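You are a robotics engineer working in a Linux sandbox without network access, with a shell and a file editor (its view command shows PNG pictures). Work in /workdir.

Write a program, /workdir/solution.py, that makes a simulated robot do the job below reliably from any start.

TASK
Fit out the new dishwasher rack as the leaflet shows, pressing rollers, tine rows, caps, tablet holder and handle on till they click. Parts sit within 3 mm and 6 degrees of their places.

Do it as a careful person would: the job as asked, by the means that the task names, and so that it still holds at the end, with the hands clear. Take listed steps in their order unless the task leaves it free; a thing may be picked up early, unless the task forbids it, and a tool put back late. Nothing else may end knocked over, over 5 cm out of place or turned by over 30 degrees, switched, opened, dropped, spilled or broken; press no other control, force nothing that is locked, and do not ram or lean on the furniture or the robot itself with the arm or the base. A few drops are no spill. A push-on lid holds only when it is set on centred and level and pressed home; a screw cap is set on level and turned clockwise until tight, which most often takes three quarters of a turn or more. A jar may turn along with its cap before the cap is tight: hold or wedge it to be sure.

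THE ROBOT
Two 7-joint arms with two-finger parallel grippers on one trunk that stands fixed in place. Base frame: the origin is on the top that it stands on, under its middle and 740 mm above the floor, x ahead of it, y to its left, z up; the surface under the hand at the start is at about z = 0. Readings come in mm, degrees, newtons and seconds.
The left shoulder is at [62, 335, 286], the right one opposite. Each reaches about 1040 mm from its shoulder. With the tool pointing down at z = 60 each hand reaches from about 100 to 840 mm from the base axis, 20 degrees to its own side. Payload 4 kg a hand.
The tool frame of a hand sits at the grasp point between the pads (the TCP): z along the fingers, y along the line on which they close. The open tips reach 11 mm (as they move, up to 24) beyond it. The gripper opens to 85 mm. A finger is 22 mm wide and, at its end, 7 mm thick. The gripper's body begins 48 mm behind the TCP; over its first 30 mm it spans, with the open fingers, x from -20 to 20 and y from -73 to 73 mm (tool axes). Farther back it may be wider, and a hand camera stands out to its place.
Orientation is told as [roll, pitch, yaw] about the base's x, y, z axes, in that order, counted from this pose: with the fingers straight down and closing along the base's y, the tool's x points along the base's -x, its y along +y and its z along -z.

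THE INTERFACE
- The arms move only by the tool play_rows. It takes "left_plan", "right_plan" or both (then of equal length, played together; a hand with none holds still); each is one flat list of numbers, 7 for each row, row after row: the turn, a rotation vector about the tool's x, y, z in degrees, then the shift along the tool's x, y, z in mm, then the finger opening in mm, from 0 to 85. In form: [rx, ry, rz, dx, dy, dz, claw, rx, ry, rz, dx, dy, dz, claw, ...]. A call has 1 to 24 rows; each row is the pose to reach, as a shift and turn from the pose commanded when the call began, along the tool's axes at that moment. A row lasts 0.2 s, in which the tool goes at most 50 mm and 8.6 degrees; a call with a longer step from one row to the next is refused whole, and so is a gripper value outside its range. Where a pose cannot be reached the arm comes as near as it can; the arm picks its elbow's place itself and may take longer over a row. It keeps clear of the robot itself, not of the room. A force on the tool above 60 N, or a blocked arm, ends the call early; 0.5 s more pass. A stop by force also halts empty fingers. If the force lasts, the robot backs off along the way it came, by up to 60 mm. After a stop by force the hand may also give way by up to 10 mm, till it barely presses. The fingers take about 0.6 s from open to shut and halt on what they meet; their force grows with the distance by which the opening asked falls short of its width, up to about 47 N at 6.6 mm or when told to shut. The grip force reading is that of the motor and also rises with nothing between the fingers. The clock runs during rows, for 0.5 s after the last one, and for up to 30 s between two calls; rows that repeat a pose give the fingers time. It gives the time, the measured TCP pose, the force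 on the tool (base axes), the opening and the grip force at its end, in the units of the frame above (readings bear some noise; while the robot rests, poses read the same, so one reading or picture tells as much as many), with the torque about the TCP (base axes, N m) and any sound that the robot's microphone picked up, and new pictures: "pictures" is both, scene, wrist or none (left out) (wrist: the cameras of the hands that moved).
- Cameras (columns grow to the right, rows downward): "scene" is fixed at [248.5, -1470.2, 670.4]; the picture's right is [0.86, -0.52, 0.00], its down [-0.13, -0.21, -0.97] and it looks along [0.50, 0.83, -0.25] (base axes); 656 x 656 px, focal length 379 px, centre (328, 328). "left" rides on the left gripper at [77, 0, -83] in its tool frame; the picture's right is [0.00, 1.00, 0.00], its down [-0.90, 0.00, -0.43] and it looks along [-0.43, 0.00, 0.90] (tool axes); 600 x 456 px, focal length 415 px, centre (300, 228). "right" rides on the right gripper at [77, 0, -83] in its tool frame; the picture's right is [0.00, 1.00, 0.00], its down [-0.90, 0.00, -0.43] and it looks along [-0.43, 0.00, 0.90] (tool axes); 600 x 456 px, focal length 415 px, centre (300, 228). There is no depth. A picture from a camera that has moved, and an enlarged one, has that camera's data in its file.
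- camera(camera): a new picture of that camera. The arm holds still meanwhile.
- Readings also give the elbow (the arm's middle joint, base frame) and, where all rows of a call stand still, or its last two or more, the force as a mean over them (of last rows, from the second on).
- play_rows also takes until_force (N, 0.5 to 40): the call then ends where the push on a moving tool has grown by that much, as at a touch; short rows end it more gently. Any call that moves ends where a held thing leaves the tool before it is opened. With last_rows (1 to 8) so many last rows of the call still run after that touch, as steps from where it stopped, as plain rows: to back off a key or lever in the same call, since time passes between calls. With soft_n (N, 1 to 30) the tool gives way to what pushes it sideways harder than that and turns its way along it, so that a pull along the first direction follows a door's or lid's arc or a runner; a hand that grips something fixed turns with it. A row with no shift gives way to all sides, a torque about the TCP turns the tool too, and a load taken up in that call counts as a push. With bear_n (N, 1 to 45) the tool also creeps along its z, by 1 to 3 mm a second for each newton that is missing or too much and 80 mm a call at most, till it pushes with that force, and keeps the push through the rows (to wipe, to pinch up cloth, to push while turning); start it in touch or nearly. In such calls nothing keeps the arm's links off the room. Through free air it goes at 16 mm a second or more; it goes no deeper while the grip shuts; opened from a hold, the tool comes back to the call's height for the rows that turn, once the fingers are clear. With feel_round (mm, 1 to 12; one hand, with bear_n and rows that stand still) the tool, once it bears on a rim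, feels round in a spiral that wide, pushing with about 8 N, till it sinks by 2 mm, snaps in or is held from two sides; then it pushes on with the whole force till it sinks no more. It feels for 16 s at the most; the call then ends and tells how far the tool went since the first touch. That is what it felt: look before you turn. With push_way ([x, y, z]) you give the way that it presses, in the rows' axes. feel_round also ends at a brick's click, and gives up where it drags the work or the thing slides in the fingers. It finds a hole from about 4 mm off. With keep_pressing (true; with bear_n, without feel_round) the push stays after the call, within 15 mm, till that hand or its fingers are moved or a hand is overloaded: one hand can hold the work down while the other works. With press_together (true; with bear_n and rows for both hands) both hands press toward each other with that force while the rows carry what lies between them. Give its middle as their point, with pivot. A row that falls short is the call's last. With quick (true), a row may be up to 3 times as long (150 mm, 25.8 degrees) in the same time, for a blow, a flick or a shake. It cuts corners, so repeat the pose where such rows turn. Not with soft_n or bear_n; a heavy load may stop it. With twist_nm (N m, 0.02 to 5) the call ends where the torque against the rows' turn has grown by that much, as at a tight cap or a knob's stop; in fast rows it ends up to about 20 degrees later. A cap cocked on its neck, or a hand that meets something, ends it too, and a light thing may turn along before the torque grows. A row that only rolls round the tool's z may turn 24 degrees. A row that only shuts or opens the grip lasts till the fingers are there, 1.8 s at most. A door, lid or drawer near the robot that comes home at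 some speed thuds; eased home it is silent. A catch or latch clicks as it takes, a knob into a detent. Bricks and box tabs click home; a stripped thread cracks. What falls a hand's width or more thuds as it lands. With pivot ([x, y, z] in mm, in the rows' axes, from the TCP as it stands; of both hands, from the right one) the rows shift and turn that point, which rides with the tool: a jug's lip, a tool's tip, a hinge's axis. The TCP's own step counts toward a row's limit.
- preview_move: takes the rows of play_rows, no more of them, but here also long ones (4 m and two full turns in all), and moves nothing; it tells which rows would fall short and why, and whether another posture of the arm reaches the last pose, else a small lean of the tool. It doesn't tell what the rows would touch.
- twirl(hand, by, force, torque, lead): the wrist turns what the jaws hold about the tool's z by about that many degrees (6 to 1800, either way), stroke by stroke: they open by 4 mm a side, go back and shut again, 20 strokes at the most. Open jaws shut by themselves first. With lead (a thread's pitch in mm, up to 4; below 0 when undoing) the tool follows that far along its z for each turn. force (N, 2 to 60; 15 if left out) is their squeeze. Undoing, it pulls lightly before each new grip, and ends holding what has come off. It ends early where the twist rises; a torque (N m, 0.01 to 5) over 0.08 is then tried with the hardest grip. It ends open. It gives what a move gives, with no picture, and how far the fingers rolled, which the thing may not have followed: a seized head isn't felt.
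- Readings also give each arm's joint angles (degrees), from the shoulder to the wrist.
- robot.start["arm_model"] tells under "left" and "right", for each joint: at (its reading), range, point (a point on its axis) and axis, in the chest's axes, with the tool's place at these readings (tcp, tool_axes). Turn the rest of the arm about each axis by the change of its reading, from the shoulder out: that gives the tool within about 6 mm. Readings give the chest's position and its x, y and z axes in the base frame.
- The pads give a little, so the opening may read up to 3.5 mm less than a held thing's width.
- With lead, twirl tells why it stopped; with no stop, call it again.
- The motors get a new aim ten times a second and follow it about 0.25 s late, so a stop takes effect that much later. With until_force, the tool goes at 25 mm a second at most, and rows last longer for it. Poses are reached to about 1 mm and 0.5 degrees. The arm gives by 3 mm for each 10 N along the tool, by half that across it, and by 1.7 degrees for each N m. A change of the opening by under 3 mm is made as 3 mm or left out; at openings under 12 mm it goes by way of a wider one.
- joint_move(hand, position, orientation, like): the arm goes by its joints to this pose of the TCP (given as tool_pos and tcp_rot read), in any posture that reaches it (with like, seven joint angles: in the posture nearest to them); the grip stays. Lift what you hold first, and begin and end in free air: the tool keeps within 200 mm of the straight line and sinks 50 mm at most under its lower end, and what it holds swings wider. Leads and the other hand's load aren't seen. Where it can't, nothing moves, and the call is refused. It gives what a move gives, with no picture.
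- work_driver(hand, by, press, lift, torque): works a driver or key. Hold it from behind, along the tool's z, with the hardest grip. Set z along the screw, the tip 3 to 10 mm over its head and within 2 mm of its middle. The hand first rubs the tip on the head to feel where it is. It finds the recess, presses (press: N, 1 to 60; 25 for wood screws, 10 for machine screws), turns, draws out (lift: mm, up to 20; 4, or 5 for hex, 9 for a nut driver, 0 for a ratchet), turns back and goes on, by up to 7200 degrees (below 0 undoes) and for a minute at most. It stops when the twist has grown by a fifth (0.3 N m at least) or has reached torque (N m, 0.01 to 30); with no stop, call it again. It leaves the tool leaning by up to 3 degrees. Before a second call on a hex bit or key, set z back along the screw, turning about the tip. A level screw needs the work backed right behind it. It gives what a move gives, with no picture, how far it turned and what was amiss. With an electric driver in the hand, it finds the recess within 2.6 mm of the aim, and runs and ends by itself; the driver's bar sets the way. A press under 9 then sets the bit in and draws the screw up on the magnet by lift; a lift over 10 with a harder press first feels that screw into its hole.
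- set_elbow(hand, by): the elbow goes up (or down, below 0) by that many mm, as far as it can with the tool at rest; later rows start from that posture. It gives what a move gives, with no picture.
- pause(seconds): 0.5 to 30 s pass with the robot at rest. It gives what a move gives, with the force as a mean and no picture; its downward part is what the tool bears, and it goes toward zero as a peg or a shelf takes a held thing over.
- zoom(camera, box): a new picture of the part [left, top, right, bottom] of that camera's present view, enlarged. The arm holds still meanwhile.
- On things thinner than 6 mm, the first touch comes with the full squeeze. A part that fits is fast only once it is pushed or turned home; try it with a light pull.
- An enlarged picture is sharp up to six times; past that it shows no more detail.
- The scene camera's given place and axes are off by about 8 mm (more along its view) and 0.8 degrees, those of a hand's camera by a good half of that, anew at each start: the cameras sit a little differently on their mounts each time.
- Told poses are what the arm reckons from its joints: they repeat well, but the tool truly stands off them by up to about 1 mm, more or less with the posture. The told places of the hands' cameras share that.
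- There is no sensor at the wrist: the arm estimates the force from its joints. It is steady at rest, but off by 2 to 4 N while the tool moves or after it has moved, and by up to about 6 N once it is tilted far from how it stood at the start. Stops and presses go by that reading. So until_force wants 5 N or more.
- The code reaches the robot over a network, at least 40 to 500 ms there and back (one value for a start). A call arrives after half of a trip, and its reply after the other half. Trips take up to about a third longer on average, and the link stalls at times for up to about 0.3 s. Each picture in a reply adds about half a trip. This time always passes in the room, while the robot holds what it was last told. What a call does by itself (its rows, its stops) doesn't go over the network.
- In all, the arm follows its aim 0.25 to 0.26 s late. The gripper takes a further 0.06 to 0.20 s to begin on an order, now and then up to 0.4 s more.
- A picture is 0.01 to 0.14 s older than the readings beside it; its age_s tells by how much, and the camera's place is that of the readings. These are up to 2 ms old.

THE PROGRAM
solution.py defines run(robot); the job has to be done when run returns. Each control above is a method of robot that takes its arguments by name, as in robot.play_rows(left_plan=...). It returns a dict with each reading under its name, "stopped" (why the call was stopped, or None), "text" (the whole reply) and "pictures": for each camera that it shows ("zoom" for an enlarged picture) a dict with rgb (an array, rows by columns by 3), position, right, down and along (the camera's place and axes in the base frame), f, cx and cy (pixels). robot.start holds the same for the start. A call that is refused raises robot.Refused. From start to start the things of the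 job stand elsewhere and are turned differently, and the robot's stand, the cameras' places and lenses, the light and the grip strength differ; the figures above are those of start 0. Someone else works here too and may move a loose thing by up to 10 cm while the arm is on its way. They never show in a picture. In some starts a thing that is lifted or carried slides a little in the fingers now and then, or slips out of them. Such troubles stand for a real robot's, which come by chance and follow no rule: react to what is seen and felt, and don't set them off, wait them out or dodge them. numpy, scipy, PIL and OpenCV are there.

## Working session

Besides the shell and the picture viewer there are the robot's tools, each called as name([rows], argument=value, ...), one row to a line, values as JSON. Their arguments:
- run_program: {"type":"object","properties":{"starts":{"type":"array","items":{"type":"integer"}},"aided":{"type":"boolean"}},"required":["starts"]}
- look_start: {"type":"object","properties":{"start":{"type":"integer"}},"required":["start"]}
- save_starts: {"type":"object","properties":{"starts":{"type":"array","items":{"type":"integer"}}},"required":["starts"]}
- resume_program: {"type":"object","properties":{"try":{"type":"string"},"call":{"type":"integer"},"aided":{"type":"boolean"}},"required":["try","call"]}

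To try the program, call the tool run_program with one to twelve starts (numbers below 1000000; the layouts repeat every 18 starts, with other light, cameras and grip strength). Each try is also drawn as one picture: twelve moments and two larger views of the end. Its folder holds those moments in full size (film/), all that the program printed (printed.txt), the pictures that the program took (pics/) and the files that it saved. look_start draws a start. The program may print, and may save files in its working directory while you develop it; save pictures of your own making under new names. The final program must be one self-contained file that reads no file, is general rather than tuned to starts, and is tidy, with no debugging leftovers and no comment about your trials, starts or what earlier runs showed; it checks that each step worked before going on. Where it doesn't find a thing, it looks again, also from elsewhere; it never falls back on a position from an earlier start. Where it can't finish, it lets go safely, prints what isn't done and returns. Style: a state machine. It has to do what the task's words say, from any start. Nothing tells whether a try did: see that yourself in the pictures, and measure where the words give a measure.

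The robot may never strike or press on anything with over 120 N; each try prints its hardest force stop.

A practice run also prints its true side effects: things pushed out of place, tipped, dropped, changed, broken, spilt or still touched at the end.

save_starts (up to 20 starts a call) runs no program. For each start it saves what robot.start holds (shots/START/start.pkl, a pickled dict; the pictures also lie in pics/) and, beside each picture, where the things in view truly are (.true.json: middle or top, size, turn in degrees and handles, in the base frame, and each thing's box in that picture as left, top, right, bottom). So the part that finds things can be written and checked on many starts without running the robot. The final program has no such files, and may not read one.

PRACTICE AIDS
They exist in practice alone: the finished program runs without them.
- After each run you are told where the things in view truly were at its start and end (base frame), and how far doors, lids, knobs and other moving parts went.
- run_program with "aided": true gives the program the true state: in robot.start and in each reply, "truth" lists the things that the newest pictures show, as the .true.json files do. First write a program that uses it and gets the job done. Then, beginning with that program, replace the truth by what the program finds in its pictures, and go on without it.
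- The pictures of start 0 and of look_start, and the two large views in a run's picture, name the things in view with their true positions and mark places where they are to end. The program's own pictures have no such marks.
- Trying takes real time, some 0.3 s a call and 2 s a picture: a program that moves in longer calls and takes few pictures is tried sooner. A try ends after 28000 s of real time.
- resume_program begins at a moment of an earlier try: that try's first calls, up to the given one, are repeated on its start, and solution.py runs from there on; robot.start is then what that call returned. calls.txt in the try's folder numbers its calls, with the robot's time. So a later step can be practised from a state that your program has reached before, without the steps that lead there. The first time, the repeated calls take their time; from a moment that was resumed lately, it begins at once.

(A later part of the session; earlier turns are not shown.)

View /workdir/runs/002_start1/pics/000_scene.png

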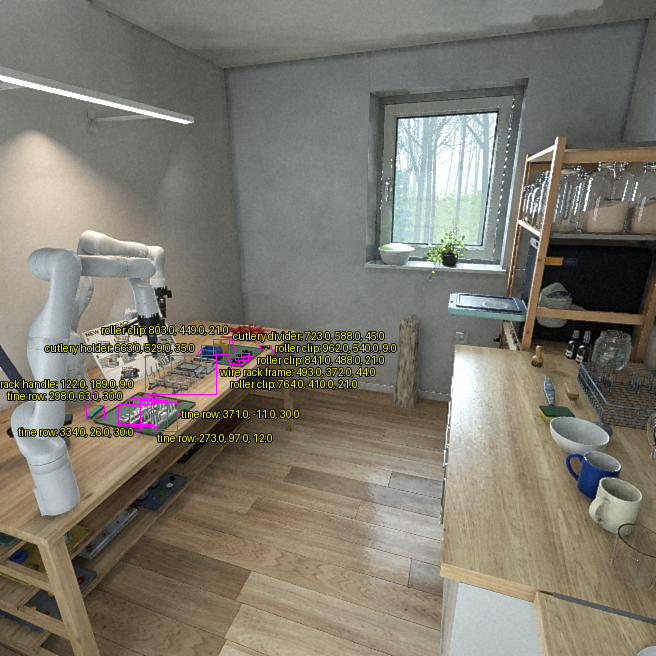

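```bash
cd /workdir; python3 -c "
import json,pickle
for s in range(18):
    d=pickle.load(open(f'shots/{s}/start.pkl','rb'))
    t=json.load(open(f'shots/{s}/pics/000_scene.true.json'))
    print('---',s,d['left_tool_pos'],d['right_tool_pos'],d['chest position'],d['chest axes'][0])
    for x in t['things']:
        print('  ',x['name'],[int(v) for v in x['centre']],[int(v) for v in x['size']],int(x['yaw']),x['tilt'],[int(v) for v in x['foot_top_z']], {k:v for k,v in x.items() if k not in ('name','centre','size','yaw','tilt','foot_top_z','box')} or '')
"; python3 -c "
import numpy, scipy, cv2, PIL; print(numpy.__version__, scipy.__version__, cv2.__version__, PIL.__version__)
try:
    import matplotlib; print('mpl')
except Exception as e: print(e)
"; which gcc g++ cc
```

```text
--- 0 [409.5, 474.5, 350.1] [375.5, 31.8, 351.1] [0.1, -0.0, 285.7] [1.0, 0.0004, 0.0]
   wire rack frame [461, 394, 44] [320, 220, 88] 46 0 [0, 88] 
   cutlery holder [663, 529, 35] [56, 100, 62] 45 0 [4, 66] 
   cutlery divider [722, 589, 45] [47, 91, 82] 45 0 [4, 86] 
   tine row [371, -10, 30] [141, 17, 52] 45 0 [4, 56] 
   tine row [334, 26, 30] [141, 17, 52] 45 0 [4, 56] 
   tine row [298, 63, 30] [141, 17, 52] 45 0 [4, 56] 
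   tine row [260, 126, 12] [141, 17, 52] -124 90 [4, 21] 
   rack handle [167, 130, 13] [85, 17, 22] -143 90 [4, 21] 
   roller clip [764, 410, 21] [17, 68, 33] 45 0 [4, 37] 
   roller clip [802, 449, 21] [17, 68, 33] 45 0 [4, 37] 
   roller clip [841, 488, 21] [17, 68, 33] 45 0 [4, 37] 
   roller clip [945, 568, 9] [17, 68, 33] -127 90 [0, 17] 
   prong cap [435, 118, 11] [14, 14, 19] 173 90 [4, 18] 
   prong cap [298, 260, 11] [14, 14, 19] -29 90 [4, 18] 
   prong cap [447, 68, 11] [14, 14, 19] -172 90 [4, 18] 
   prong cap [522, 96, 7] [14, 14, 19] -4 90 [0, 14] 
--- 1 [454.7, 599.6, 270.0] [375.7, 2.5, 304.5] [-0.1, 0.0, 285.7] [1.0, 0.0, 0.0]
   wire rack frame [493, 372, 44] [320, 220, 88] 45 0 [0, 88] 
   cutlery holder [663, 529, 35] [56, 100, 62] 45 0 [4, 66] 
   cutlery divider [723, 588, 45] [47, 91, 82] 45 0 [4, 86] 
   tine row [371, -11, 30] [141, 17, 52] 45 0 [4, 56] 
   tine row [334, 26, 30] [141, 17, 52] 45 0 [4, 56] 
   tine row [298, 63, 30] [141, 17, 52] 45 0 [4, 56] 
   tine row [273, 97, 12] [141, 17, 52] -142 90 [4, 21] 
   rack handle [122, 189, 9] [85, 17, 22] 59 90 [0, 17] 
   roller clip [764, 410, 21] [17, 68, 33] 45 0 [4, 37] 
   roller clip [803, 449, 21] [17, 68, 33] 45 0 [4, 37] 
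   roller clip [841, 488, 21] [17, 68, 33] 45 0 [4, 37] 
   roller clip [962, 540, 9] [17, 68, 33] 46 90 [0, 17] 
   prong cap [443, 117, 11] [14, 14, 19] 162 90 [4, 18] 
   prong cap [350, 241, 7] [14, 14, 19] 29 90 [0, 14] 
   prong cap [420, 84, 11] [14, 14, 19] -109 90 [4, 18] 
   prong cap [340, 196, 11] [14, 14, 19] 39 90 [4, 18] 
--- 2 [390.6, 582.1, 313.2] [375.5, 22.5, 346.1] [0.1, -0.1, 285.9] [1.0, 0.0, 0.0]
   wire rack frame [485, 359, 44] [320, 220, 88] 44 0 [0, 88] 
   cutlery holder [663, 529, 35] [56, 100, 62] 45 0 [4, 66] 
   cutlery divider [723, 588, 45] [47, 91, 82] 45 0 [4, 86] 
   tine row [364, -16, 30] [141, 17, 52] 42 0 [4, 56] 
   tine row [329, 23, 30] [141, 17, 52] 42 0 [4, 56] 
   tine row [295, 61, 30] [141, 17, 52] 42 0 [4, 56] 
   tine row [260, 100, 30] [141, 17, 52] 42 0 [4, 56] 
   rack handle [199, 131, 15] [85, 17, 22] 42 0 [4, 26] 
   roller clip [764, 410, 21] [17, 68, 33] 45 0 [4, 37] 
   roller clip [803, 449, 21] [17, 68, 33] 45 0 [4, 37] 
   roller clip [841, 488, 21] [17, 68, 33] 45 0 [4, 37] 
   roller clip [925, 597, 9] [17, 68, 33] -96 90 [0, 17] 
   prong cap [446, 64, 14] [14, 14, 19] 42 0 [4, 23] 
   prong cap [445, 106, 11] [14, 14, 19] -60 90 [4, 18] 
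   prong cap [409, 147, 11] [14, 14, 19] -63 90 [4, 18] 
   prong cap [366, 151, 11] [14, 14, 19] -99 90 [4, 18] 
--- 3 [426.2, 439.2, 347.4] [372.2, 54.9, 283.8] [0.3, -0.1, 285.9] [1.0, 0.0004, 0.0]
   wire rack frame [463, 385, 44] [320, 220, 88] 45 0 [0, 88] 
   cutlery holder [663, 529, 35] [56, 100, 62] 45 0 [4, 66] 
   cutlery divider [722, 589, 45] [47, 91, 82] 45 0 [4, 86] 
   tine row [371, -10, 30] [141, 17, 52] 45 0 [4, 56] 
   tine row [334, 26, 30] [141, 17, 52] 45 0 [4, 56] 
   tine row [298, 63, 30] [141, 17, 52] 45 0 [4, 56] 
   tine row [261, 100, 30] [141, 17, 52] 45 0 [4, 56] 
   rack handle [198, 168, 13] [85, 17, 22] 55 90 [4, 21] 
   roller clip [764, 410, 21] [17, 68, 33] 45 0 [4, 37] 
   roller clip [802, 449, 21] [17, 68, 33] 45 0 [4, 37] 
   roller clip [841, 488, 21] [17, 68, 33] 45 0 [4, 37] 
   roller clip [800, 708, 9] [17, 68, 33] -143 90 [0, 17] 
   prong cap [451, 62, 11] [14, 14, 19] -125 90 [4, 18] 
   prong cap [445, 117, 11] [14, 14, 19] -137 90 [4, 18] 
   prong cap [342, 190, 11] [14, 14, 19] 80 90 [4, 18] 
   prong cap [281, 202, 11] [14, 14, 19] 72 90 [4, 18] 
--- 4 [462.2, 572.3, 279.0] [375.2, 23.7, 345.4] [0.1, 0.1, 285.8] [1.0, 0.0, 0.0]
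   wire rack frame [517, 381, 44] [320, 220, 88] 126 0 [0, 88] 
   cutlery holder [667, 516, 35] [56, 100, 62] 45 0 [4, 66] 
   cutlery divider [727, 575, 45] [47, 91, 82] 45 0 [4, 86] 
   tine row [371, -11, 30] [141, 17, 52] 45 0 [4, 56] 
   tine row [334, 26, 30] [141, 17, 52] 45 0 [4, 56] 
   tine row [298, 63, 30] [141, 17, 52] 45 0 [4, 56] 
   tine row [237, 124, 12] [141, 17, 52] 108 90 [4, 21] 
   rack handle [339, 293, 9] [85, 17, 22] -43 90 [0, 17] 
   roller clip [767, 397, 21] [17, 68, 33] 45 0 [4, 37] 
   roller clip [806, 436, 21] [17, 68, 33] 45 0 [4, 37] 
   roller clip [845, 475, 21] [17, 68, 33] 45 0 [4, 37] 
   roller clip [884, 513, 21] [17, 68, 33] 45 0 [4, 37] 
   prong cap [467, 95, 11] [14, 14, 19] -48 90 [2, 19] 
   prong cap [318, 185, 11] [14, 14, 19] -108 90 [2, 19] 
   prong cap [482, 72, 11] [14, 14, 19] -144 90 [1, 21] 
   prong cap [415, 140, 11] [14, 14, 19] -11 90 [2, 19] 
--- 5 [423.7, 621.6, 258.3] [374.9, 29.7, 301.0] [0.1, -0.1, 286.0] [1.0, 0.0004, 0.0]
   wire rack frame [499, 370, 44] [320, 220, 88] -60 0 [0, 88] 
   cutlery holder [650, 544, 35] [56, 100, 62] 43 0 [4, 66] 
   cutlery divider [711, 602, 45] [47, 91, 82] 43 0 [4, 86] 
   tine row [371, -10, 30] [141, 17, 52] 45 0 [4, 56] 
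   tine row [334, 26, 30] [141, 17, 52] 45 0 [4, 56] 
   tine row [298, 63, 30] [141, 17, 52] 45 0 [4, 56] 
   tine row [230, 134, 13] [141, 17, 52] 170 88 [4, 23] 
   rack handle [143, 198, 9] [85, 17, 22] -133 90 [0, 17] 
   roller clip [747, 422, 21] [17, 68, 33] 43 0 [4, 37] 
   roller clip [787, 460, 21] [17, 68, 33] 43 0 [4, 37] 
   roller clip [827, 498, 21] [17, 68, 33] 43 0 [4, 37] 
   roller clip [896, 538, 13] [17, 68, 33] -150 90 [4, 21] 
   prong cap [385, 180, 11] [14, 14, 19] 134 90 [4, 18] 
   prong cap [474, 134, 7] [14, 14, 19] -41 90 [0, 14] 
   prong cap [424, 79, 11] [14, 14, 19] -17 90 [4, 18] 
   prong cap [312, 219, 11] [14, 14, 19] 50 90 [4, 18] 
--- 6 [446.8, 624.6, 282.4] [371.5, 61.1, 344.1] [-0.0, 0.1, 285.8] [1.0, 0.0, 0.0]
   wire rack frame [483, 328, 44] [320, 220, 88] 123 0 [0, 88] 
   cutlery holder [640, 540, 35] [56, 100, 62] 46 0 [4, 66] 
   cutlery divider [699, 600, 45] [47, 91, 82] 46 0 [4, 86] 
   tine row [365, 1, 30] [141, 17, 52] 46 0 [4, 56] 
   tine row [328, 37, 30] [141, 17, 52] 46 0 [4, 56] 
   tine row [290, 73, 30] [141, 17, 52] 46 0 [4, 56] 
   tine row [252, 109, 30] [141, 17, 52] 46 0 [4, 56] 
   rack handle [133, 210, 9] [85, 17, 22] 6 90 [0, 17] 
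   roller clip [741, 422, 21] [17, 68, 33] 46 0 [4, 37] 
   roller clip [780, 462, 21] [17, 68, 33] 46 0 [4, 37] 
   roller clip [819, 501, 21] [17, 68, 33] 46 0 [4, 37] 
   roller clip [790, 586, 13] [17, 68, 33] -60 90 [4, 21] 
   prong cap [381, 172, 11] [14, 14, 19] -96 90 [4, 18] 
   prong cap [437, 65, 11] [14, 14, 19] -19 90 [4, 18] 
   prong cap [406, 108, 11] [14, 14, 19] 28 90 [4, 18] 
   prong cap [270, 255, 11] [14, 14, 19] -50 90 [4, 18] 
--- 7 [429.3, 542.4, 274.4] [459.1, -20.2, 244.0] [0.2, 0.1, 285.6] [1.0, 0.0, 0.0]
   wire rack frame [459, 400, 44] [320, 220, 88] 41 0 [0, 88] 
   cutlery holder [663, 529, 35] [56, 100, 62] 45 0 [4, 66] 
   cutlery divider [723, 588, 45] [47, 91, 82] 45 0 [4, 86] 
   tine row [371, -11, 30] [141, 17, 52] 45 0 [4, 56] 
   tine row [334, 26, 30] [141, 17, 52] 45 0 [4, 56] 
   tine row [298, 63, 30] [141, 17, 52] 45 0 [4, 56] 
   tine row [261, 100, 30] [141, 17, 52] 45 0 [4, 56] 
   rack handle [198, 127, 15] [85, 17, 22] 45 0 [4, 26] 
   roller clip [764, 410, 21] [17, 68, 33] 45 0 [4, 37] 
   roller clip [803, 449, 21] [17, 68, 33] 45 0 [4, 37] 
   roller clip [841, 488, 21] [17, 68, 33] 45 0 [4, 37] 
   roller clip [965, 544, 9] [17, 68, 33] 60 90 [0, 17] 
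   prong cap [460, 95, 11] [14, 14, 19] 168 90 [4, 18] 
   prong cap [423, 133, 11] [14, 14, 19] -93 90 [4, 18] 
   prong cap [451, 57, 11] [14, 14, 19] -160 90 [4, 18] 
   tablet holder [718, 680, 18] [38, 38, 28] 161 0 [4, 32] 
--- 8 [437.8, 449.3, 307.8] [375.1, 19.0, 323.9] [0.1, 0.1, 285.8] [1.0, 0.0, 0.0]
   wire rack frame [529, 311, 44] [320, 220, 88] 124 0 [0, 88] 
   cutlery holder [630, 514, 35] [56, 100, 62] 49 0 [4, 66] 
   cutlery divider [685, 577, 45] [47, 91, 82] 49 0 [4, 86] 
   tine row [366, 1, 30] [141, 17, 52] 49 0 [4, 56] 
   tine row [327, 35, 30] [141, 17, 52] 49 0 [4, 56] 
   tine row [287, 69, 30] [141, 17, 52] 49 0 [4, 56] 
   tine row [248, 103, 30] [141, 17, 52] 49 0 [4, 56] 
   rack handle [224, 138, 13] [85, 17, 22] -119 90 [4, 21] 
   roller clip [738, 402, 21] [17, 68, 33] 49 0 [4, 37] 
   roller clip [774, 443, 21] [17, 68, 33] 49 0 [4, 37] 
   roller clip [810, 485, 21] [17, 68, 33] 49 0 [4, 37] 
   roller clip [805, 707, 9] [17, 68, 33] -109 90 [0, 17] 
   prong cap [455, 107, 11] [14, 14, 19] 151 90 [4, 18] 
   prong cap [277, 189, 11] [14, 14, 19] -106 90 [4, 18] 
   prong cap [373, 175, 11] [14, 14, 19] 6 90 [4, 18] 
   prong cap [290, 232, 11] [14, 14, 19] -61 90 [4, 18] 
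--- 9 [379.2, 498.6, 316.4] [371.1, 60.3, 271.1] [0.0, -0.2, 285.6] [1.0, 0.0004, 0.0]
   wire rack frame [452, 397, 44] [320, 220, 88] 38 0 [0, 88] 
   cutlery holder [663, 529, 35] [56, 100, 62] 45 0 [4, 66] 
   cutlery divider [722, 589, 45] [47, 91, 82] 45 0 [4, 86] 
   tine row [371, -10, 30] [141, 17, 52] 45 0 [4, 56] 
   tine row [334, 26, 30] [141, 17, 52] 45 0 [4, 56] 
   tine row [298, 63, 30] [141, 17, 52] 45 0 [4, 56] 
   tine row [261, 100, 30] [141, 17, 52] 45 0 [4, 56] 
   rack handle [198, 127, 15] [85, 17, 22] 45 0 [4, 26] 
   roller clip [764, 410, 21] [17, 68, 33] 45 0 [4, 37] 
   roller clip [802, 449, 21] [17, 68, 33] 45 0 [4, 37] 
   roller clip [841, 488, 21] [17, 68, 33] 45 0 [4, 37] 
   roller clip [908, 501, 13] [17, 68, 33] 108 90 [4, 21] 
   prong cap [450, 143, 7] [14, 14, 19] 122 90 [0, 14] 
   prong cap [277, 176, 11] [14, 14, 19] 78 90 [4, 18] 
   prong cap [378, 145, 14] [14, 14, 19] 45 0 [4, 23] 
   prong cap [397, 109, 11] [14, 14, 19] -62 90 [4, 18] 
--- 10 [481.0, 562.1, 290.6] [374.3, 37.8, 351.3] [0.2, 0.1, 285.6] [1.0, 0.0004, 0.0]
   wire rack frame [501, 337, 44] [320, 220, 88] 49 0 [0, 88] 
   cutlery holder [657, 528, 35] [56, 100, 62] 46 0 [4, 66] 
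   cutlery divider [715, 589, 45] [47, 91, 82] 46 0 [4, 86] 
   tine row [371, -10, 30] [141, 17, 52] 45 0 [4, 56] 
   tine row [334, 26, 30] [141, 17, 52] 45 0 [4, 56] 
   tine row [298, 63, 30] [141, 17, 52] 45 0 [4, 56] 
   tine row [261, 100, 30] [141, 17, 52] 45 0 [4, 56] 
   rack handle [198, 127, 15] [85, 17, 22] 45 0 [4, 26] 
   roller clip [759, 411, 21] [17, 68, 33] 46 0 [4, 37] 
   roller clip [797, 451, 21] [17, 68, 33] 46 0 [4, 37] 
   roller clip [836, 490, 21] [17, 68, 33] 46 0 [4, 37] 
   roller clip [921, 595, 9] [17, 68, 33] -102 90 [0, 17] 
   prong cap [374, 141, 11] [14, 14, 19] -139 90 [2, 19] 
   prong cap [302, 196, 11] [14, 14, 19] -101 90 [2, 19] 
   prong cap [342, 154, 11] [14, 14, 19] -31 90 [2, 19] 
   prong cap [319, 240, 11] [14, 14, 19] -154 90 [2, 19] 
--- 11 [431.7, 575.2, 272.9] [375.7, -21.2, 283.5] [0.2, 0.1, 285.9] [1.0, 0.0004, 0.0]
   wire rack frame [535, 329, 44] [320, 220, 88] 142 0 [0, 88] 
   cutlery holder [645, 532, 35] [56, 100, 62] 40 0 [4, 66] 
   cutlery divider [710, 585, 45] [47, 91, 82] 40 0 [4, 86] 
   tine row [371, -10, 30] [141, 17, 52] 45 0 [4, 56] 
   tine row [334, 26, 30] [141, 17, 52] 45 0 [4, 56] 
   tine row [298, 63, 30] [141, 17, 52] 45 0 [4, 56] 
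   tine row [261, 100, 30] [141, 17, 52] 45 0 [4, 56] 
   rack handle [324, 297, 9] [85, 17, 22] -25 90 [0, 17] 
   roller clip [734, 404, 21] [17, 68, 33] 40 0 [4, 37] 
   roller clip [776, 439, 21] [17, 68, 33] 40 0 [4, 37] 
   roller clip [818, 474, 21] [17, 68, 33] 40 0 [4, 37] 
   roller clip [989, 564, 9] [17, 68, 33] -176 90 [0, 17] 
   prong cap [421, 131, 11] [14, 14, 19] -81 90 [2, 20] 
   prong cap [414, 110, 14] [14, 14, 19] 45 0 [4, 23] 
   prong cap [490, 71, 11] [14, 14, 19] 142 90 [2, 19] 
   prong cap [451, 111, 11] [14, 14, 19] -140 90 [2, 19] 
--- 12 [460.5, 468.0, 262.7] [371.1, 61.3, 342.0] [-0.0, 0.0, 285.7] [1.0, 0.0004, 0.0]
   wire rack frame [530, 338, 44] [320, 220, 88] 115 0 [0, 88] 
   cutlery holder [663, 529, 35] [56, 100, 62] 45 0 [4, 66] 
   cutlery divider [722, 589, 45] [47, 91, 82] 45 0 [4, 86] 
   tine row [391, -19, 30] [141, 17, 52] 47 0 [4, 56] 
   tine row [353, 17, 30] [141, 17, 52] 47 0 [4, 56] 
   tine row [119, 173, 9] [141, 17, 52] 40 90 [0, 17] 
   tine row [319, 59, 12] [141, 17, 52] -144 90 [4, 21] 
   rack handle [245, 114, 13] [85, 17, 22] 42 90 [4, 21] 
   roller clip [764, 410, 21] [17, 68, 33] 45 0 [4, 37] 
   roller clip [802, 449, 21] [17, 68, 33] 45 0 [4, 37] 
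   roller clip [841, 488, 21] [17, 68, 33] 45 0 [4, 37] 
   roller clip [901, 558, 21] [17, 68, 33] 120 2 [4, 39] 
   prong cap [483, 93, 11] [14, 14, 19] -50 90 [4, 18] 
   prong cap [415, 132, 11] [14, 14, 19] 108 90 [4, 18] 
   prong cap [279, 304, 7] [14, 14, 19] -116 90 [0, 14] 
   prong cap [373, 134, 11] [14, 14, 19] 0 90 [4, 18] 
--- 13 [410.7, 612.1, 325.8] [374.8, 31.0, 322.1] [0.1, 0.1, 285.7] [1.0, 0.0004, 0.0]
   wire rack frame [503, 353, 44] [320, 220, 88] 45 0 [0, 88] 
   cutlery holder [652, 539, 35] [56, 100, 62] 45 0 [4, 66] 
   cutlery divider [712, 598, 45] [47, 91, 82] 45 0 [4, 86] 
   tine row [371, -10, 30] [141, 17, 52] 45 0 [4, 56] 
   tine row [334, 26, 30] [141, 17, 52] 45 0 [4, 56] 
   tine row [298, 63, 30] [141, 17, 52] 45 0 [4, 56] 
   tine row [265, 117, 12] [141, 17, 52] 39 90 [4, 21] 
   rack handle [129, 220, 9] [85, 17, 22] -154 90 [0, 17] 
   roller clip [752, 420, 21] [17, 68, 33] 45 0 [4, 37] 
   roller clip [791, 459, 21] [17, 68, 33] 45 0 [4, 37] 
   roller clip [830, 497, 21] [17, 68, 33] 45 0 [4, 37] 
   roller clip [767, 708, 21] [17, 68, 33] -11 13 [-2, 45] 
   prong cap [473, 71, 11] [14, 14, 19] 74 90 [4, 18] 
   prong cap [283, 247, 11] [14, 14, 19] 78 90 [4, 18] 
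   prong cap [474, 24, 7] [14, 14, 19] -135 90 [0, 14] 
   prong cap [437, 99, 11] [14, 14, 19] -49 90 [4, 18] 
--- 14 [408.0, 445.9, 290.9] [375.3, 26.3, 276.8] [0.0, 0.1, 285.9] [1.0, 0.0004, 0.0]
   wire rack frame [469, 400, 44] [320, 220, 88] 45 0 [0, 88] 
   cutlery holder [663, 529, 35] [56, 100, 62] 45 0 [4, 66] 
   cutlery divider [722, 589, 45] [47, 91, 82] 45 0 [4, 86] 
   tine row [363, -4, 30] [141, 17, 52] 46 0 [4, 56] 
   tine row [325, 33, 30] [141, 17, 52] 46 0 [4, 56] 
   tine row [288, 69, 30] [141, 17, 52] 46 0 [4, 56] 
   tine row [228, 103, 12] [141, 17, 52] -119 90 [4, 21] 
   rack handle [187, 132, 15] [85, 17, 22] 46 0 [4, 26] 
   roller clip [764, 410, 21] [17, 68, 33] 45 0 [4, 37] 
   roller clip [802, 449, 21] [17, 68, 33] 45 0 [4, 37] 
   roller clip [841, 488, 21] [17, 68, 33] 45 0 [4, 37] 
   prong cap [475, 85, 11] [14, 14, 19] -66 90 [4, 18] 
   prong cap [445, 51, 11] [14, 14, 19] -118 90 [4, 18] 
   prong cap [367, 152, 14] [14, 14, 19] 46 0 [4, 23] 
   prong cap [435, 90, 11] [14, 14, 19] -58 90 [4, 18] 
   prong cap [406, 198, 7] [14, 14, 19] -36 90 [0, 14] 
--- 15 [365.1, 509.5, 348.1] [372.3, 54.3, 265.3] [-0.0, 0.2, 285.6] [1.0, 0.0004, 0.0]
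   wire rack frame [465, 382, 44] [320, 220, 88] 52 0 [0, 88] 
   cutlery holder [663, 529, 35] [56, 100, 62] 45 0 [4, 66] 
   cutlery divider [722, 589, 45] [47, 91, 82] 45 0 [4, 86] 
   tine row [371, -10, 30] [141, 17, 52] 45 0 [4, 56] 
   tine row [334, 26, 30] [141, 17, 52] 45 0 [4, 56] 
   tine row [298, 63, 30] [141, 17, 52] 45 0 [4, 56] 
   tine row [261, 100, 30] [141, 17, 52] 45 0 [4, 56] 
   rack handle [118, 202, 9] [85, 17, 22] 150 90 [0, 17] 
   roller clip [764, 410, 21] [17, 68, 33] 45 0 [4, 37] 
   roller clip [802, 449, 21] [17, 68, 33] 45 0 [4, 37] 
   roller clip [841, 488, 21] [17, 68, 33] 45 0 [4, 37] 
   roller clip [842, 686, 9] [17, 68, 33] -144 90 [0, 17] 
   prong cap [373, 185, 11] [14, 14, 19] -136 90 [1, 21] 
   prong cap [422, 12, 11] [14, 14, 19] -172 90 [2, 19] 
   prong cap [351, 160, 11] [14, 14, 19] -42 90 [2, 19] 
   prong cap [408, 123, 11] [14, 14, 19] -151 90 [2, 19] 
--- 16 [424.2, 530.9, 255.7] [375.5, 24.4, 280.5] [-0.0, -0.0, 285.6] [1.0, 0.0004, 0.0]
   wire rack frame [494, 360, 44] [320, 220, 88] -134 0 [0, 88] 
   cutlery holder [663, 529, 35] [56, 100, 62] 45 0 [4, 66] 
   cutlery divider [722, 589, 45] [47, 91, 82] 45 0 [4, 86] 
   tine row [371, -10, 30] [141, 17, 52] 45 0 [4, 56] 
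   tine row [334, 26, 30] [141, 17, 52] 45 0 [4, 56] 
   tine row [298, 63, 30] [141, 17, 52] 45 0 [4, 56] 
   tine row [261, 100, 30] [141, 17, 52] 45 0 [4, 56] 
   rack handle [146, 204, 9] [85, 17, 22] 12 90 [0, 17] 
   roller clip [764, 410, 21] [17, 68, 33] 45 0 [4, 37] 
   roller clip [802, 449, 21] [17, 68, 33] 45 0 [4, 37] 
   roller clip [841, 488, 21] [17, 68, 33] 45 0 [4, 37] 
   roller clip [827, 690, 9] [17, 68, 33] -146 90 [0, 17] 
   prong cap [427, 83, 11] [14, 14, 19] 108 90 [4, 18] 
   prong cap [324, 230, 11] [14, 14, 19] -101 90 [4, 18] 
   prong cap [298, 187, 11] [14, 14, 19] 118 90 [4, 18] 
   prong cap [385, 208, 7] [14, 14, 19] 128 90 [0, 14] 
--- 17 [506.7, 554.2, 275.8] [375.6, 20.7, 308.9] [-0.1, -0.1, 285.7] [1.0, 0.0, 0.0]
   wire rack frame [512, 335, 44] [320, 220, 88] 124 0 [0, 88] 
   cutlery holder [630, 536, 35] [56, 100, 62] 43 0 [4, 66] 
   cutlery divider [692, 593, 45] [47, 91, 82] 43 0 [4, 86] 
   tine row [371, -11, 30] [141, 17, 52] 45 0 [4, 56] 
   tine row [334, 26, 30] [141, 17, 52] 45 0 [4, 56] 
   tine row [294, 46, 12] [141, 17, 52] -136 90 [4, 21] 
   tine row [261, 100, 30] [141, 17, 52] 45 0 [4, 56] 
   rack handle [198, 127, 15] [85, 17, 22] 45 0 [4, 26] 
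   roller clip [727, 414, 21] [17, 68, 33] 43 0 [4, 37] 
   roller clip [767, 452, 21] [17, 68, 33] 43 0 [4, 37] 
   roller clip [807, 489, 21] [17, 68, 33] 43 0 [4, 37] 
   roller clip [766, 757, 9] [17, 68, 33] 7 90 [0, 17] 
   prong cap [338, 254, 7] [14, 14, 19] 128 90 [0, 14] 
   prong cap [327, 190, 11] [14, 14, 19] -170 90 [4, 18] 
   prong cap [291, 175, 11] [14, 14, 19] 18 90 [4, 18] 
   prong cap [421, 88, 11] [14, 14, 19] 118 90 [4, 18] 
2.3.5 1.16.1 4.12.0 12.3.0
No module named 'matplotlib'which: no gcc in (/usr/local/sbin:/usr/local/bin:/usr/sbin:/usr/bin:/sbin:/bin)
which: no g++ in (/usr/local/sbin:/usr/local/bin:/usr/sbin:/usr/bin:/sbin:/bin)
which: no cc in (/usr/local/sbin:/usr/local/bin:/usr/sbin:/usr/bin:/sbin:/bin)
```

```bash
mkdir -p /workdir/dev && cd /workdir && cat > dev/base.py <<'EOF'
import numpy as np, cv2, pickle, math, time
from scipy.spatial.transform import Rotation as Rot
R0 = np.diag([-1.0, 1.0, -1.0])
def rpy2R(rpy): return Rot.from_euler('xyz', rpy, degrees=True).as_matrix() @ R0
def R2rpy(R): return Rot.from_matrix(R @ R0).as_euler('xyz', degrees=True)
def Rz(a): return Rot.from_euler('z', a, degrees=True).as_matrix()
def Ry(a): return Rot.from_euler('y', a, degrees=True).as_matrix()
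def Rx(a): return Rot.from_euler('x', a, degrees=True).as_matrix()
CAM_P = np.array([77., 0, -83]); CAM_A = np.array([-0.4307, 0, 0.9025])
class Arm:
    def __init__(s, robot, name):
        s.robot, s.name = robot, name
        s.sync(robot.start); s.gap = robot.start[name + '_finger_gap']; s.gap=min(85,s.gap)
    def sync(s, r):
        s.r = r
        s.p = np.array(r[s.name + '_tool_pos']); s.R = rpy2R(r[s.name + '_tcp_rot'])
    def go(s, p, R=None, gap=None, step=45., rstep=8., **kw):
        R = s.R if R is None else R
        gap = s.gap if gap is None else gap
        p = np.array(p, float)
        while True:
            d = s.R.T @ (p - s.p); rv = Rot.from_matrix(s.R.T @ R).as_rotvec(degrees=True)
            n = max(1, math.ceil(max(np.linalg.norm(d) / step, np.linalg.norm(rv) / rstep)))
            m = min(n, 24)
            rows = []
            for i in range(1, m + 1): rows += [*(rv * i / n), *(d * i / n), gap]
            r = s.robot.play_rows(**{s.name + '_plan': [float(x) for x in rows]}, **kw)
            s.p = s.p + s.R @ d * m / n; s.R = s.R @ Rot.from_rotvec(rv * m / n, degrees=True).as_matrix(); s.gap = gap
            s.r = r
            if r['stopped']:
                print('STOP', r['text']); s.sync(r); return r
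            if m == n: break
        e = np.linalg.norm(np.array(r[s.name + '_tool_pos']) - p)
        if e > 3: print('short', e, r['text'])
        return r
    def look(s, target, dist, yaw, tilt):
        """camera looks at target; tilt: angle of the view from straight down toward yaw"""
        R = Rz(yaw) @ Ry(-(tilt - 25.5)) @ R0
        cp = np.array(target, float) - R @ CAM_A * dist
        return s.go(cp - R @ CAM_P, R)
SAVED = {}
def keep(name, pic):
    SAVED[name] = pic
    cv2.imwrite(name + '.png', pic['rgb'][..., ::-1])
    pickle.dump(pic, open(name + '.pkl', 'wb'))
EOF
cat > dev/e1.py <<'EOF'
def run(robot):
    L = Arm(robot, 'left'); R = Arm(robot, 'right')
    print([a for a in dir(robot) if not a.startswith('_')])
    r = L.look([330, 610, 120], 420, 135, 55)
    print(r['text']); print(r.keys())
    keep('leaf', robot.camera(camera='left')['pictures']['left'])
    z = robot.zoom(camera='left', box=[150, 114, 450, 342]); print(z['text']); print({k:(v if k!='rgb' else v.shape) for k,v in z['pictures']['zoom'].items()})
    keep('leafz', z['pictures']['zoom'])
    z = robot.zoom(camera='scene', box=[50, 290, 290, 450]);print({k:(v if k!='rgb' else v.shape) for k,v in z['pictures']['zoom'].items()})
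    keep('scenez', z['pictures']['zoom'])
    z = robot.zoom(camera='left', box=[0,0,600,456]);print({k:(v if k!='rgb' else v.shape) for k,v in z['pictures']['zoom'].items()})
    keep('leafz1', z['pictures']['zoom'])
EOF
cat dev/base.py dev/e1.py > solution.py
```

```text
(no output)
```

run_program(starts=[0], aided=true)

```text
start 0: the program ran to its end; ended at 3 s after 5 calls; force stops 0; side effects: none; picture: runs/003_start0/film.png
truly, at the start (base frame, mm): wire rack frame middle [461.0, 394.0, 44.0], turned 46.0 degrees; cutlery holder middle [663.0, 529.0, 35.0], turned 45.0 degrees; cutlery divider middle [722.0, 589.0, 45.0], turned 45.0 degrees; tine row middle [371.0, -10.0, 30.0], turned 45.0 degrees; tine row middle [334.0, 26.0, 30.0], turned 45.0 degrees; tine row middle [298.0, 63.0, 30.0], turned 45.0 degrees; tine row middle [260.0, 126.0, 12.0], turned -124.0 degrees; rack handle middle [167.0, 130.0, 13.0], turned -143.0 degrees; roller clip middle [764.0, 410.0, 21.0], turned 45.0 degrees; roller clip middle [802.0, 449.0, 21.0], turned 45.0 degrees; roller clip middle [841.0, 488.0, 21.0], turned 45.0 degrees; roller clip middle [945.0, 568.0, 9.0], turned -127.0 degrees; prong cap middle [435.0, 118.0, 11.0], turned 173.0 degrees; prong cap middle [298.0, 260.0, 11.0], turned -29.0 degrees; prong cap middle [447.0, 68.0, 11.0], turned -172.0 degrees; prong cap middle [522.0, 96.0, 7.0], turned -4.0 degrees
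truly, at the end (base frame, mm): wire rack frame middle [461.0, 394.0, 44.0], turned 46.0 degrees; cutlery holder middle [663.0, 529.0, 35.0], turned 45.0 degrees; cutlery divider middle [722.0, 589.0, 45.0], turned 45.0 degrees; tine row middle [371.0, -10.0, 30.0], turned 45.0 degrees; tine row middle [334.0, 26.0, 30.0], turned 45.0 degrees; tine row middle [298.0, 63.0, 30.0], turned 45.0 degrees; tine row middle [260.0, 126.0, 12.0], turned -124.0 degrees; rack handle middle [167.0, 130.0, 13.0], turned -143.0 degrees; roller clip middle [764.0, 410.0, 21.0], turned 45.0 degrees; roller clip middle [802.0, 449.0, 21.0], turned 45.0 degrees; roller clip middle [841.0, 488.0, 21.0], turned 45.0 degrees; roller clip middle [945.0, 568.0, 9.0], turned -127.0 degrees; prong cap middle [435.0, 118.0, 11.0], turned 173.0 degrees; prong cap middle [298.0, 260.0, 11.0], turned -29.0 degrees; prong cap middle [447.0, 68.0, 11.0], turned -172.0 degrees; prong cap middle [522.0, 96.0, 7.0], turned -4.0 degrees
e: [-0.01, 0.0, 0.0]
right_finger_gap: 85.2
right_grip_force: 0.0
right_joint angles: [49.1, 23.1, 0.4, 69.1, -0.2, 87.7, 131.4]
right_elbow: [171.9, -209.0, 673.0]
left joints allow a turn about the tool's z of: [360.0, 0.0]
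chest position: [0.1, -0.0, 285.7]
chest axes: [[1.0, -0.0001, 0.0], [0.0001, 1.0, 0.0], [0.0, 0.0, 1.0]]
t: 2.3
left_tool_pos: [446.8, 461.1, 339.3]
left_tcp_rot: [9.7, -11.6, 54.7]
left_wrist_force: [0.3, 1.1, -0.7]
left_torque: [-0.35, 0.0, 0.09]
left_finger_gap: 85.2
left_grip_force: 0.1
left_joint angles: [44.6, 47.2, 109.4, 90.3, -36.6, 91.5, -175.4]
left_elbow: [292.0, 120.0, 568.1]
left hand out of reach, approached as far as the arm can: row 8 (row 8: the arm would meet the other arm; short by 2.0 mm and 3.0 degrees)
right_tool_pos: [375.5, 31.7, 351.1]
right_tcp_rot: [0.0, -0.1, 0.0]
right_wrist_force: [0.0, 0.1, 0.0]
right_torque: [-0.01, 0.0, 0.0]
right_finger_gap: 85.2
right_grip_force: 0.0
right_joint angles: [49.1, 23.1, 0.4, 69.1, -0.2, 87.7, 131.4]
right_elbow: [171.9, -209.0, 673.0]
left joints allow a turn about the tool's z of: [360.0, 0.0]
chest position: [0.1, -0.0, 285.7]
chest axes: [[1.0, -0.0001, 0.0], [0.0001, 1.0, 0.0], [0.0, 0.0, 1.0]]
dict_keys(['stopped', 'text', 't', 'left_tool_pos', 'left_tcp_rot', 'left_wrist_force', 'left_torque', 'left_finger_gap', 'left_grip_force', 'left_joint angles', 'left_elbow', 'left hand out of reach, approached as far as the arm can', 'right_tool_pos', 'right_tcp_rot', 'right_wrist_force', 'right_torque', 'right_finger_gap', 'right_grip_force', 'right_joint angles', 'right_elbow', "left joints allow a turn about the tool's z of", 'chest position', 'chest axes', 'truth', 'pictures'])
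2.00 times; it has an f, cx and cy of its own
{'position': array([404.8, 377.4, 404.5]), 'right': array([-0.8223,  0.5447,  0.1647]), 'down': array([0.5232, 0.61  , 0.5951]), 'along': array([ 0.2237,  0.5755, -0.7866]), 'f': 830.4, 'cx': 300.0, 'cy': 228.0, 'age_s': 0.025, 'rgb': (456, 600, 3)}
{'position': array([  248.5, -1470.2,   670.4]), 'right': array([ 0.8562, -0.5166,  0.    ]), 'down': array([-0.1291, -0.2139, -0.9683]), 'along': array([ 0.5002,  0.8291, -0.2499]), 'f': 1034.9, 'cx': 759.9, 'cy': 213.2, 'age_s': 0.026, 'rgb': (656, 656, 3)}
{'position': array([404.8, 377.4, 404.6]), 'right': array([-0.8219,  0.5454,  0.1643]), 'down': array([0.5237, 0.6099, 0.5947]), 'along': array([ 0.224 ,  0.5749, -0.7869]), 'f': 415.2, 'cx': 300.0, 'cy': 228.0, 'age_s': 0.019, 'rgb': (456, 600, 3)}
```

```bash
cd /workdir; ls -R runs/003_start0; cat runs/003_start0/printed.txt | head -80; cat runs/003_start0/calls.txt
```

```text
runs/003_start0:
calls.txt
film
film.png
leaf.pkl
leaf.png
leafz.pkl
leafz.png
leafz1.pkl
leafz1.png
pics
printed.txt
scenez.pkl
scenez.png
solution.py

runs/003_start0/film:
00_0s.png
01_0s.png
02_0s.png
03_0s.png
04_0s.png
05_0s.png
06_3s.png
07_3s.png
08_3s.png
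09_3s.png
10_3s.png
11_3s.png

runs/003_start0/pics:
000_left.json
000_left.png
000_right.json
000_right.png
000_scene.json
000_scene.png
002_left.json
002_left.png
003_zoom.json
003_zoom.png
004_zoom.json
004_zoom.png
005_zoom.json
005_zoom.png
['Refused', 'start']
short 54.904059870841785 t: 2.3
left_tool_pos: [446.8, 461.1, 339.3]
left_tcp_rot: [9.7, -11.6, 54.7]
left_wrist_force: [0.3, 1.1, -0.7]
left_torque: [-0.35, 0.0, 0.09]
left_finger_gap: 85.2
left_grip_force: 0.1
left_joint angles: [44.6, 47.2, 109.4, 90.3, -36.6, 91.5, -175.4]
left_elbow: [292.0, 120.0, 568.1]
left hand out of reach, approached as far as the arm can: row 8 (row 8: the arm would meet the other arm; short by 2.0 mm and 3.0 degrees)
right_tool_pos: [375.5, 31.7, 351.1]
right_tcp_rot: [0.0, -0.1, 0.0]
right_wrist_force: [0.0, 0.1, 0.0]
right_torque: [-0.01, 0.0, 0.0]
right_finger_gap: 85.2
right_grip_force: 0.0
right_joint angles: [49.1, 23.1, 0.4, 69.1, -0.2, 87.7, 131.4]
right_elbow: [171.9, -209.0, 673.0]
left joints allow a turn about the tool's z of: [360.0, 0.0]
chest position: [0.1, -0.0, 285.7]
chest axes: [[1.0, -0.0001, 0.0], [0.0001, 1.0, 0.0], [0.0, 0.0, 1.0]]
t: 2.3
left_tool_pos: [446.8, 461.1, 339.3]
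left_tcp_rot: [9.7, -11.6, 54.7]
left_wrist_force: [0.3, 1.1, -0.7]
left_torque: [-0.35, 0.0, 0.09]
left_finger_gap: 85.2
left_grip_force: 0.1
left_joint angles: [44.6, 47.2, 109.4, 90.3, -36.6, 91.5, -175.4]
left_elbow: [292.0, 120.0, 568.1]
left hand out of reach, approached as far as the arm can: row 8 (row 8: the arm would meet the other arm; short by 2.0 mm and 3.0 degrees)
right_tool_pos: [375.5, 31.7, 351.1]
right_tcp_rot: [0.0, -0.1, 0.0]
right_wrist_force: [0.0, 0.1, 0.0]
right_torque: [-0.01, 0.0, 0.0]
right_finger_gap: 85.2
right_grip_force: 0.0
right_joint angles: [49.1, 23.1, 0.4, 69.1, -0.2, 87.7, 131.4]
right_elbow: [171.9, -209.0, 673.0]
left joints allow a turn about the tool's z of: [360.0, 0.0]
chest position: [0.1, -0.0, 285.7]
chest axes: [[1.0, -0.0001, 0.0], [0.0001, 1.0, 0.0], [0.0, 0.0, 1.0]]
dict_keys(['stopped', 'text', 't', 'left_tool_pos', 'left_tcp_rot', 'left_wrist_force', 'left_torque', 'left_finger_gap', 'left_grip_force', 'left_joint angles', 'left_elbow', 'left hand out of reach, approached as far as the arm can', 'right_tool_pos', 'right_tcp_rot', 'right_wrist_force', 'right_torque', 'right_finger_gap', 'right_grip_force', 'right_joint angles', 'right_elbow', "left joints allow a turn about the tool's z of", 'chest position', 'chest axes', 'truth', 'pictures'])
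2.00 times; it has an f, cx and cy of its own
{'position': array([404.8, 377.4, 404.5]), 'right': array([-0.8223,  0.5447,  0.1647]), 'down': array([0.5232, 0.61  , 0.5951]), 'along': array([ 0.2237,  0.5755, -0.7866]), 'f': 830.4, 'cx': 300.0, 'cy': 228.0, 'age_s': 0.025, 'rgb': (456, 600, 3)}
{'position': array([  248.5, -1470.2,   670.4]), 'right': array([ 0.8562, -0.5166,  0.    ]), 'down': array([-0.1291, -0.2139, -0.9683]), 'along': array([ 0.5002,  0.8291, -0.2499]), 'f': 1034.9, 'cx': 759.9, 'cy': 213.2, 'age_s': 0.026, 'rgb': (656, 656, 3)}
{'position': array([404.8, 377.4, 404.6]), 'right': array([-0.8219,  0.5454,  0.1643]), 'down': array([0.5237, 0.6099, 0.5947]), 'along': array([ 0.224 ,  0.5749, -0.7869]), 'f': 415.2, 'cx': 300.0, 'cy': 228.0, 'age_s': 0.019, 'rgb': (456, 600, 3)}
1 2.3 s play_rows
2 2.4 s camera
3 2.5 s zoom
4 2.7 s zoom
5 2.9 s zoom
```

View /workdir/runs/003_start0/film.png

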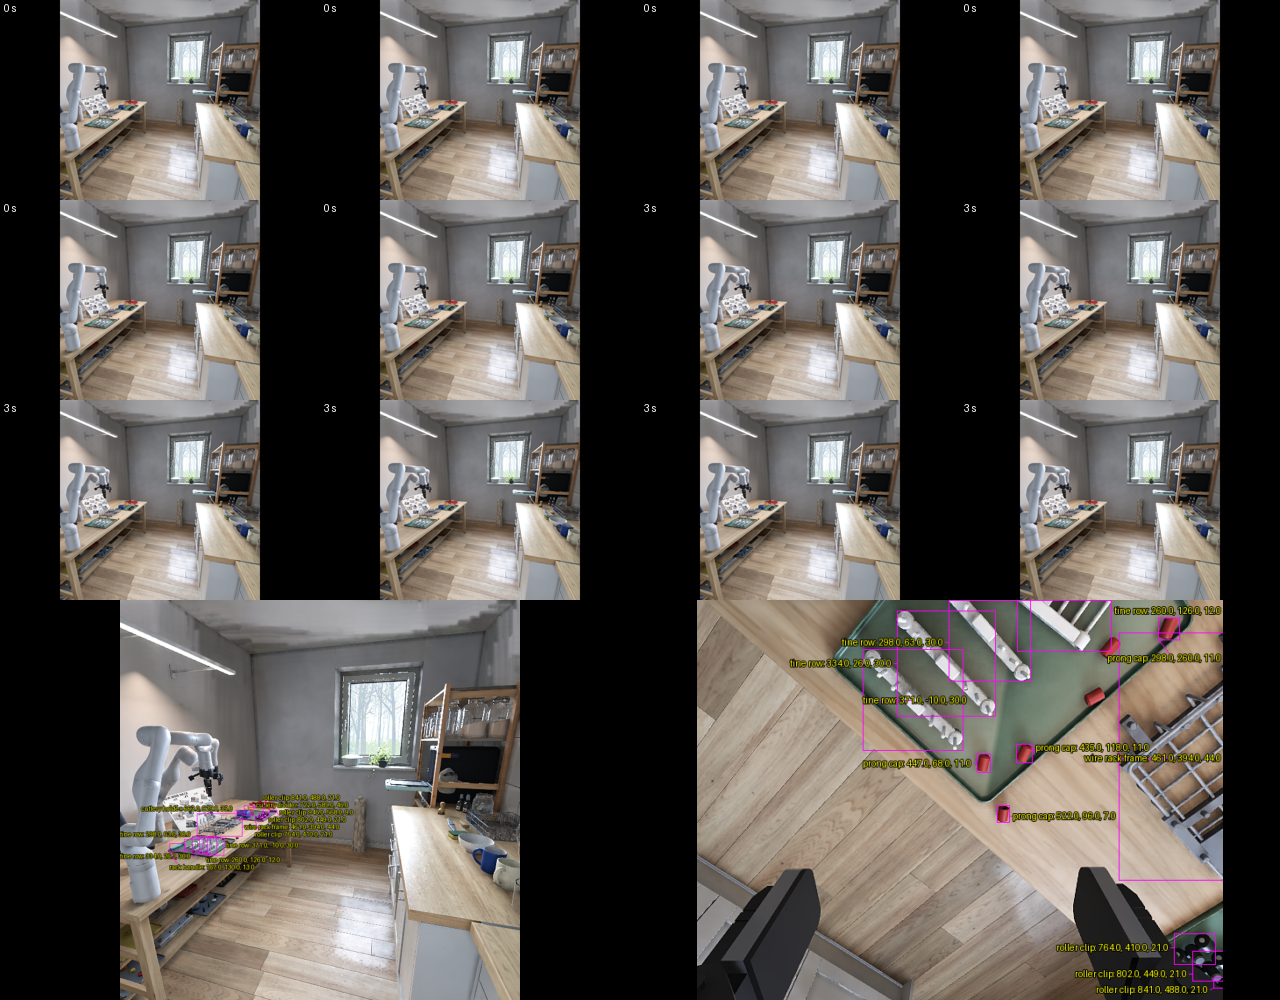

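View /workdir/runs/003_start0/scenez.png

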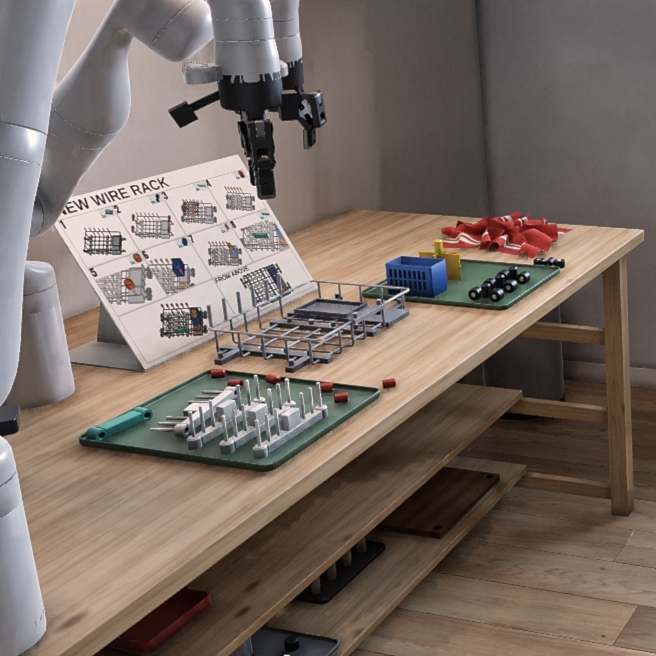

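View /workdir/runs/003_start0/leaf.png

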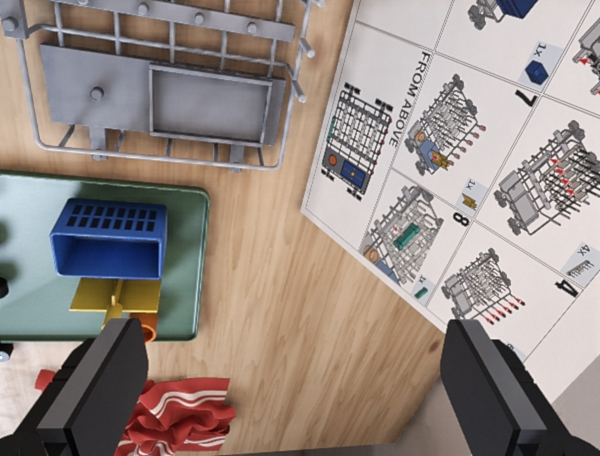

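```bash
cd /workdir && cat > dev/e1.py <<'EOF'
def run(robot):
    L = Arm(robot, 'left'); R = Arm(robot, 'right')
    L.go([650, 850, 400], Rz(30)@R0)
    R.go([500,200,380], Rz(60)@R0)
    r = R.look([300, 560, 130], 440, 135, 55)
    print(r['text'])
    keep('leaf', robot.camera(camera='right')['pictures']['right'])
    for i in range(4):
        for j in range(3):
            z = robot.zoom(camera='right', box=[60+i*115, 20+j*100, 60+i*115+150, 20+j*100+114])
            keep('leafz%d%d'%(i,j), z['pictures']['zoom'])
EOF
cat dev/base.py dev/e1.py > solution.py
```

```text
(no output)
```

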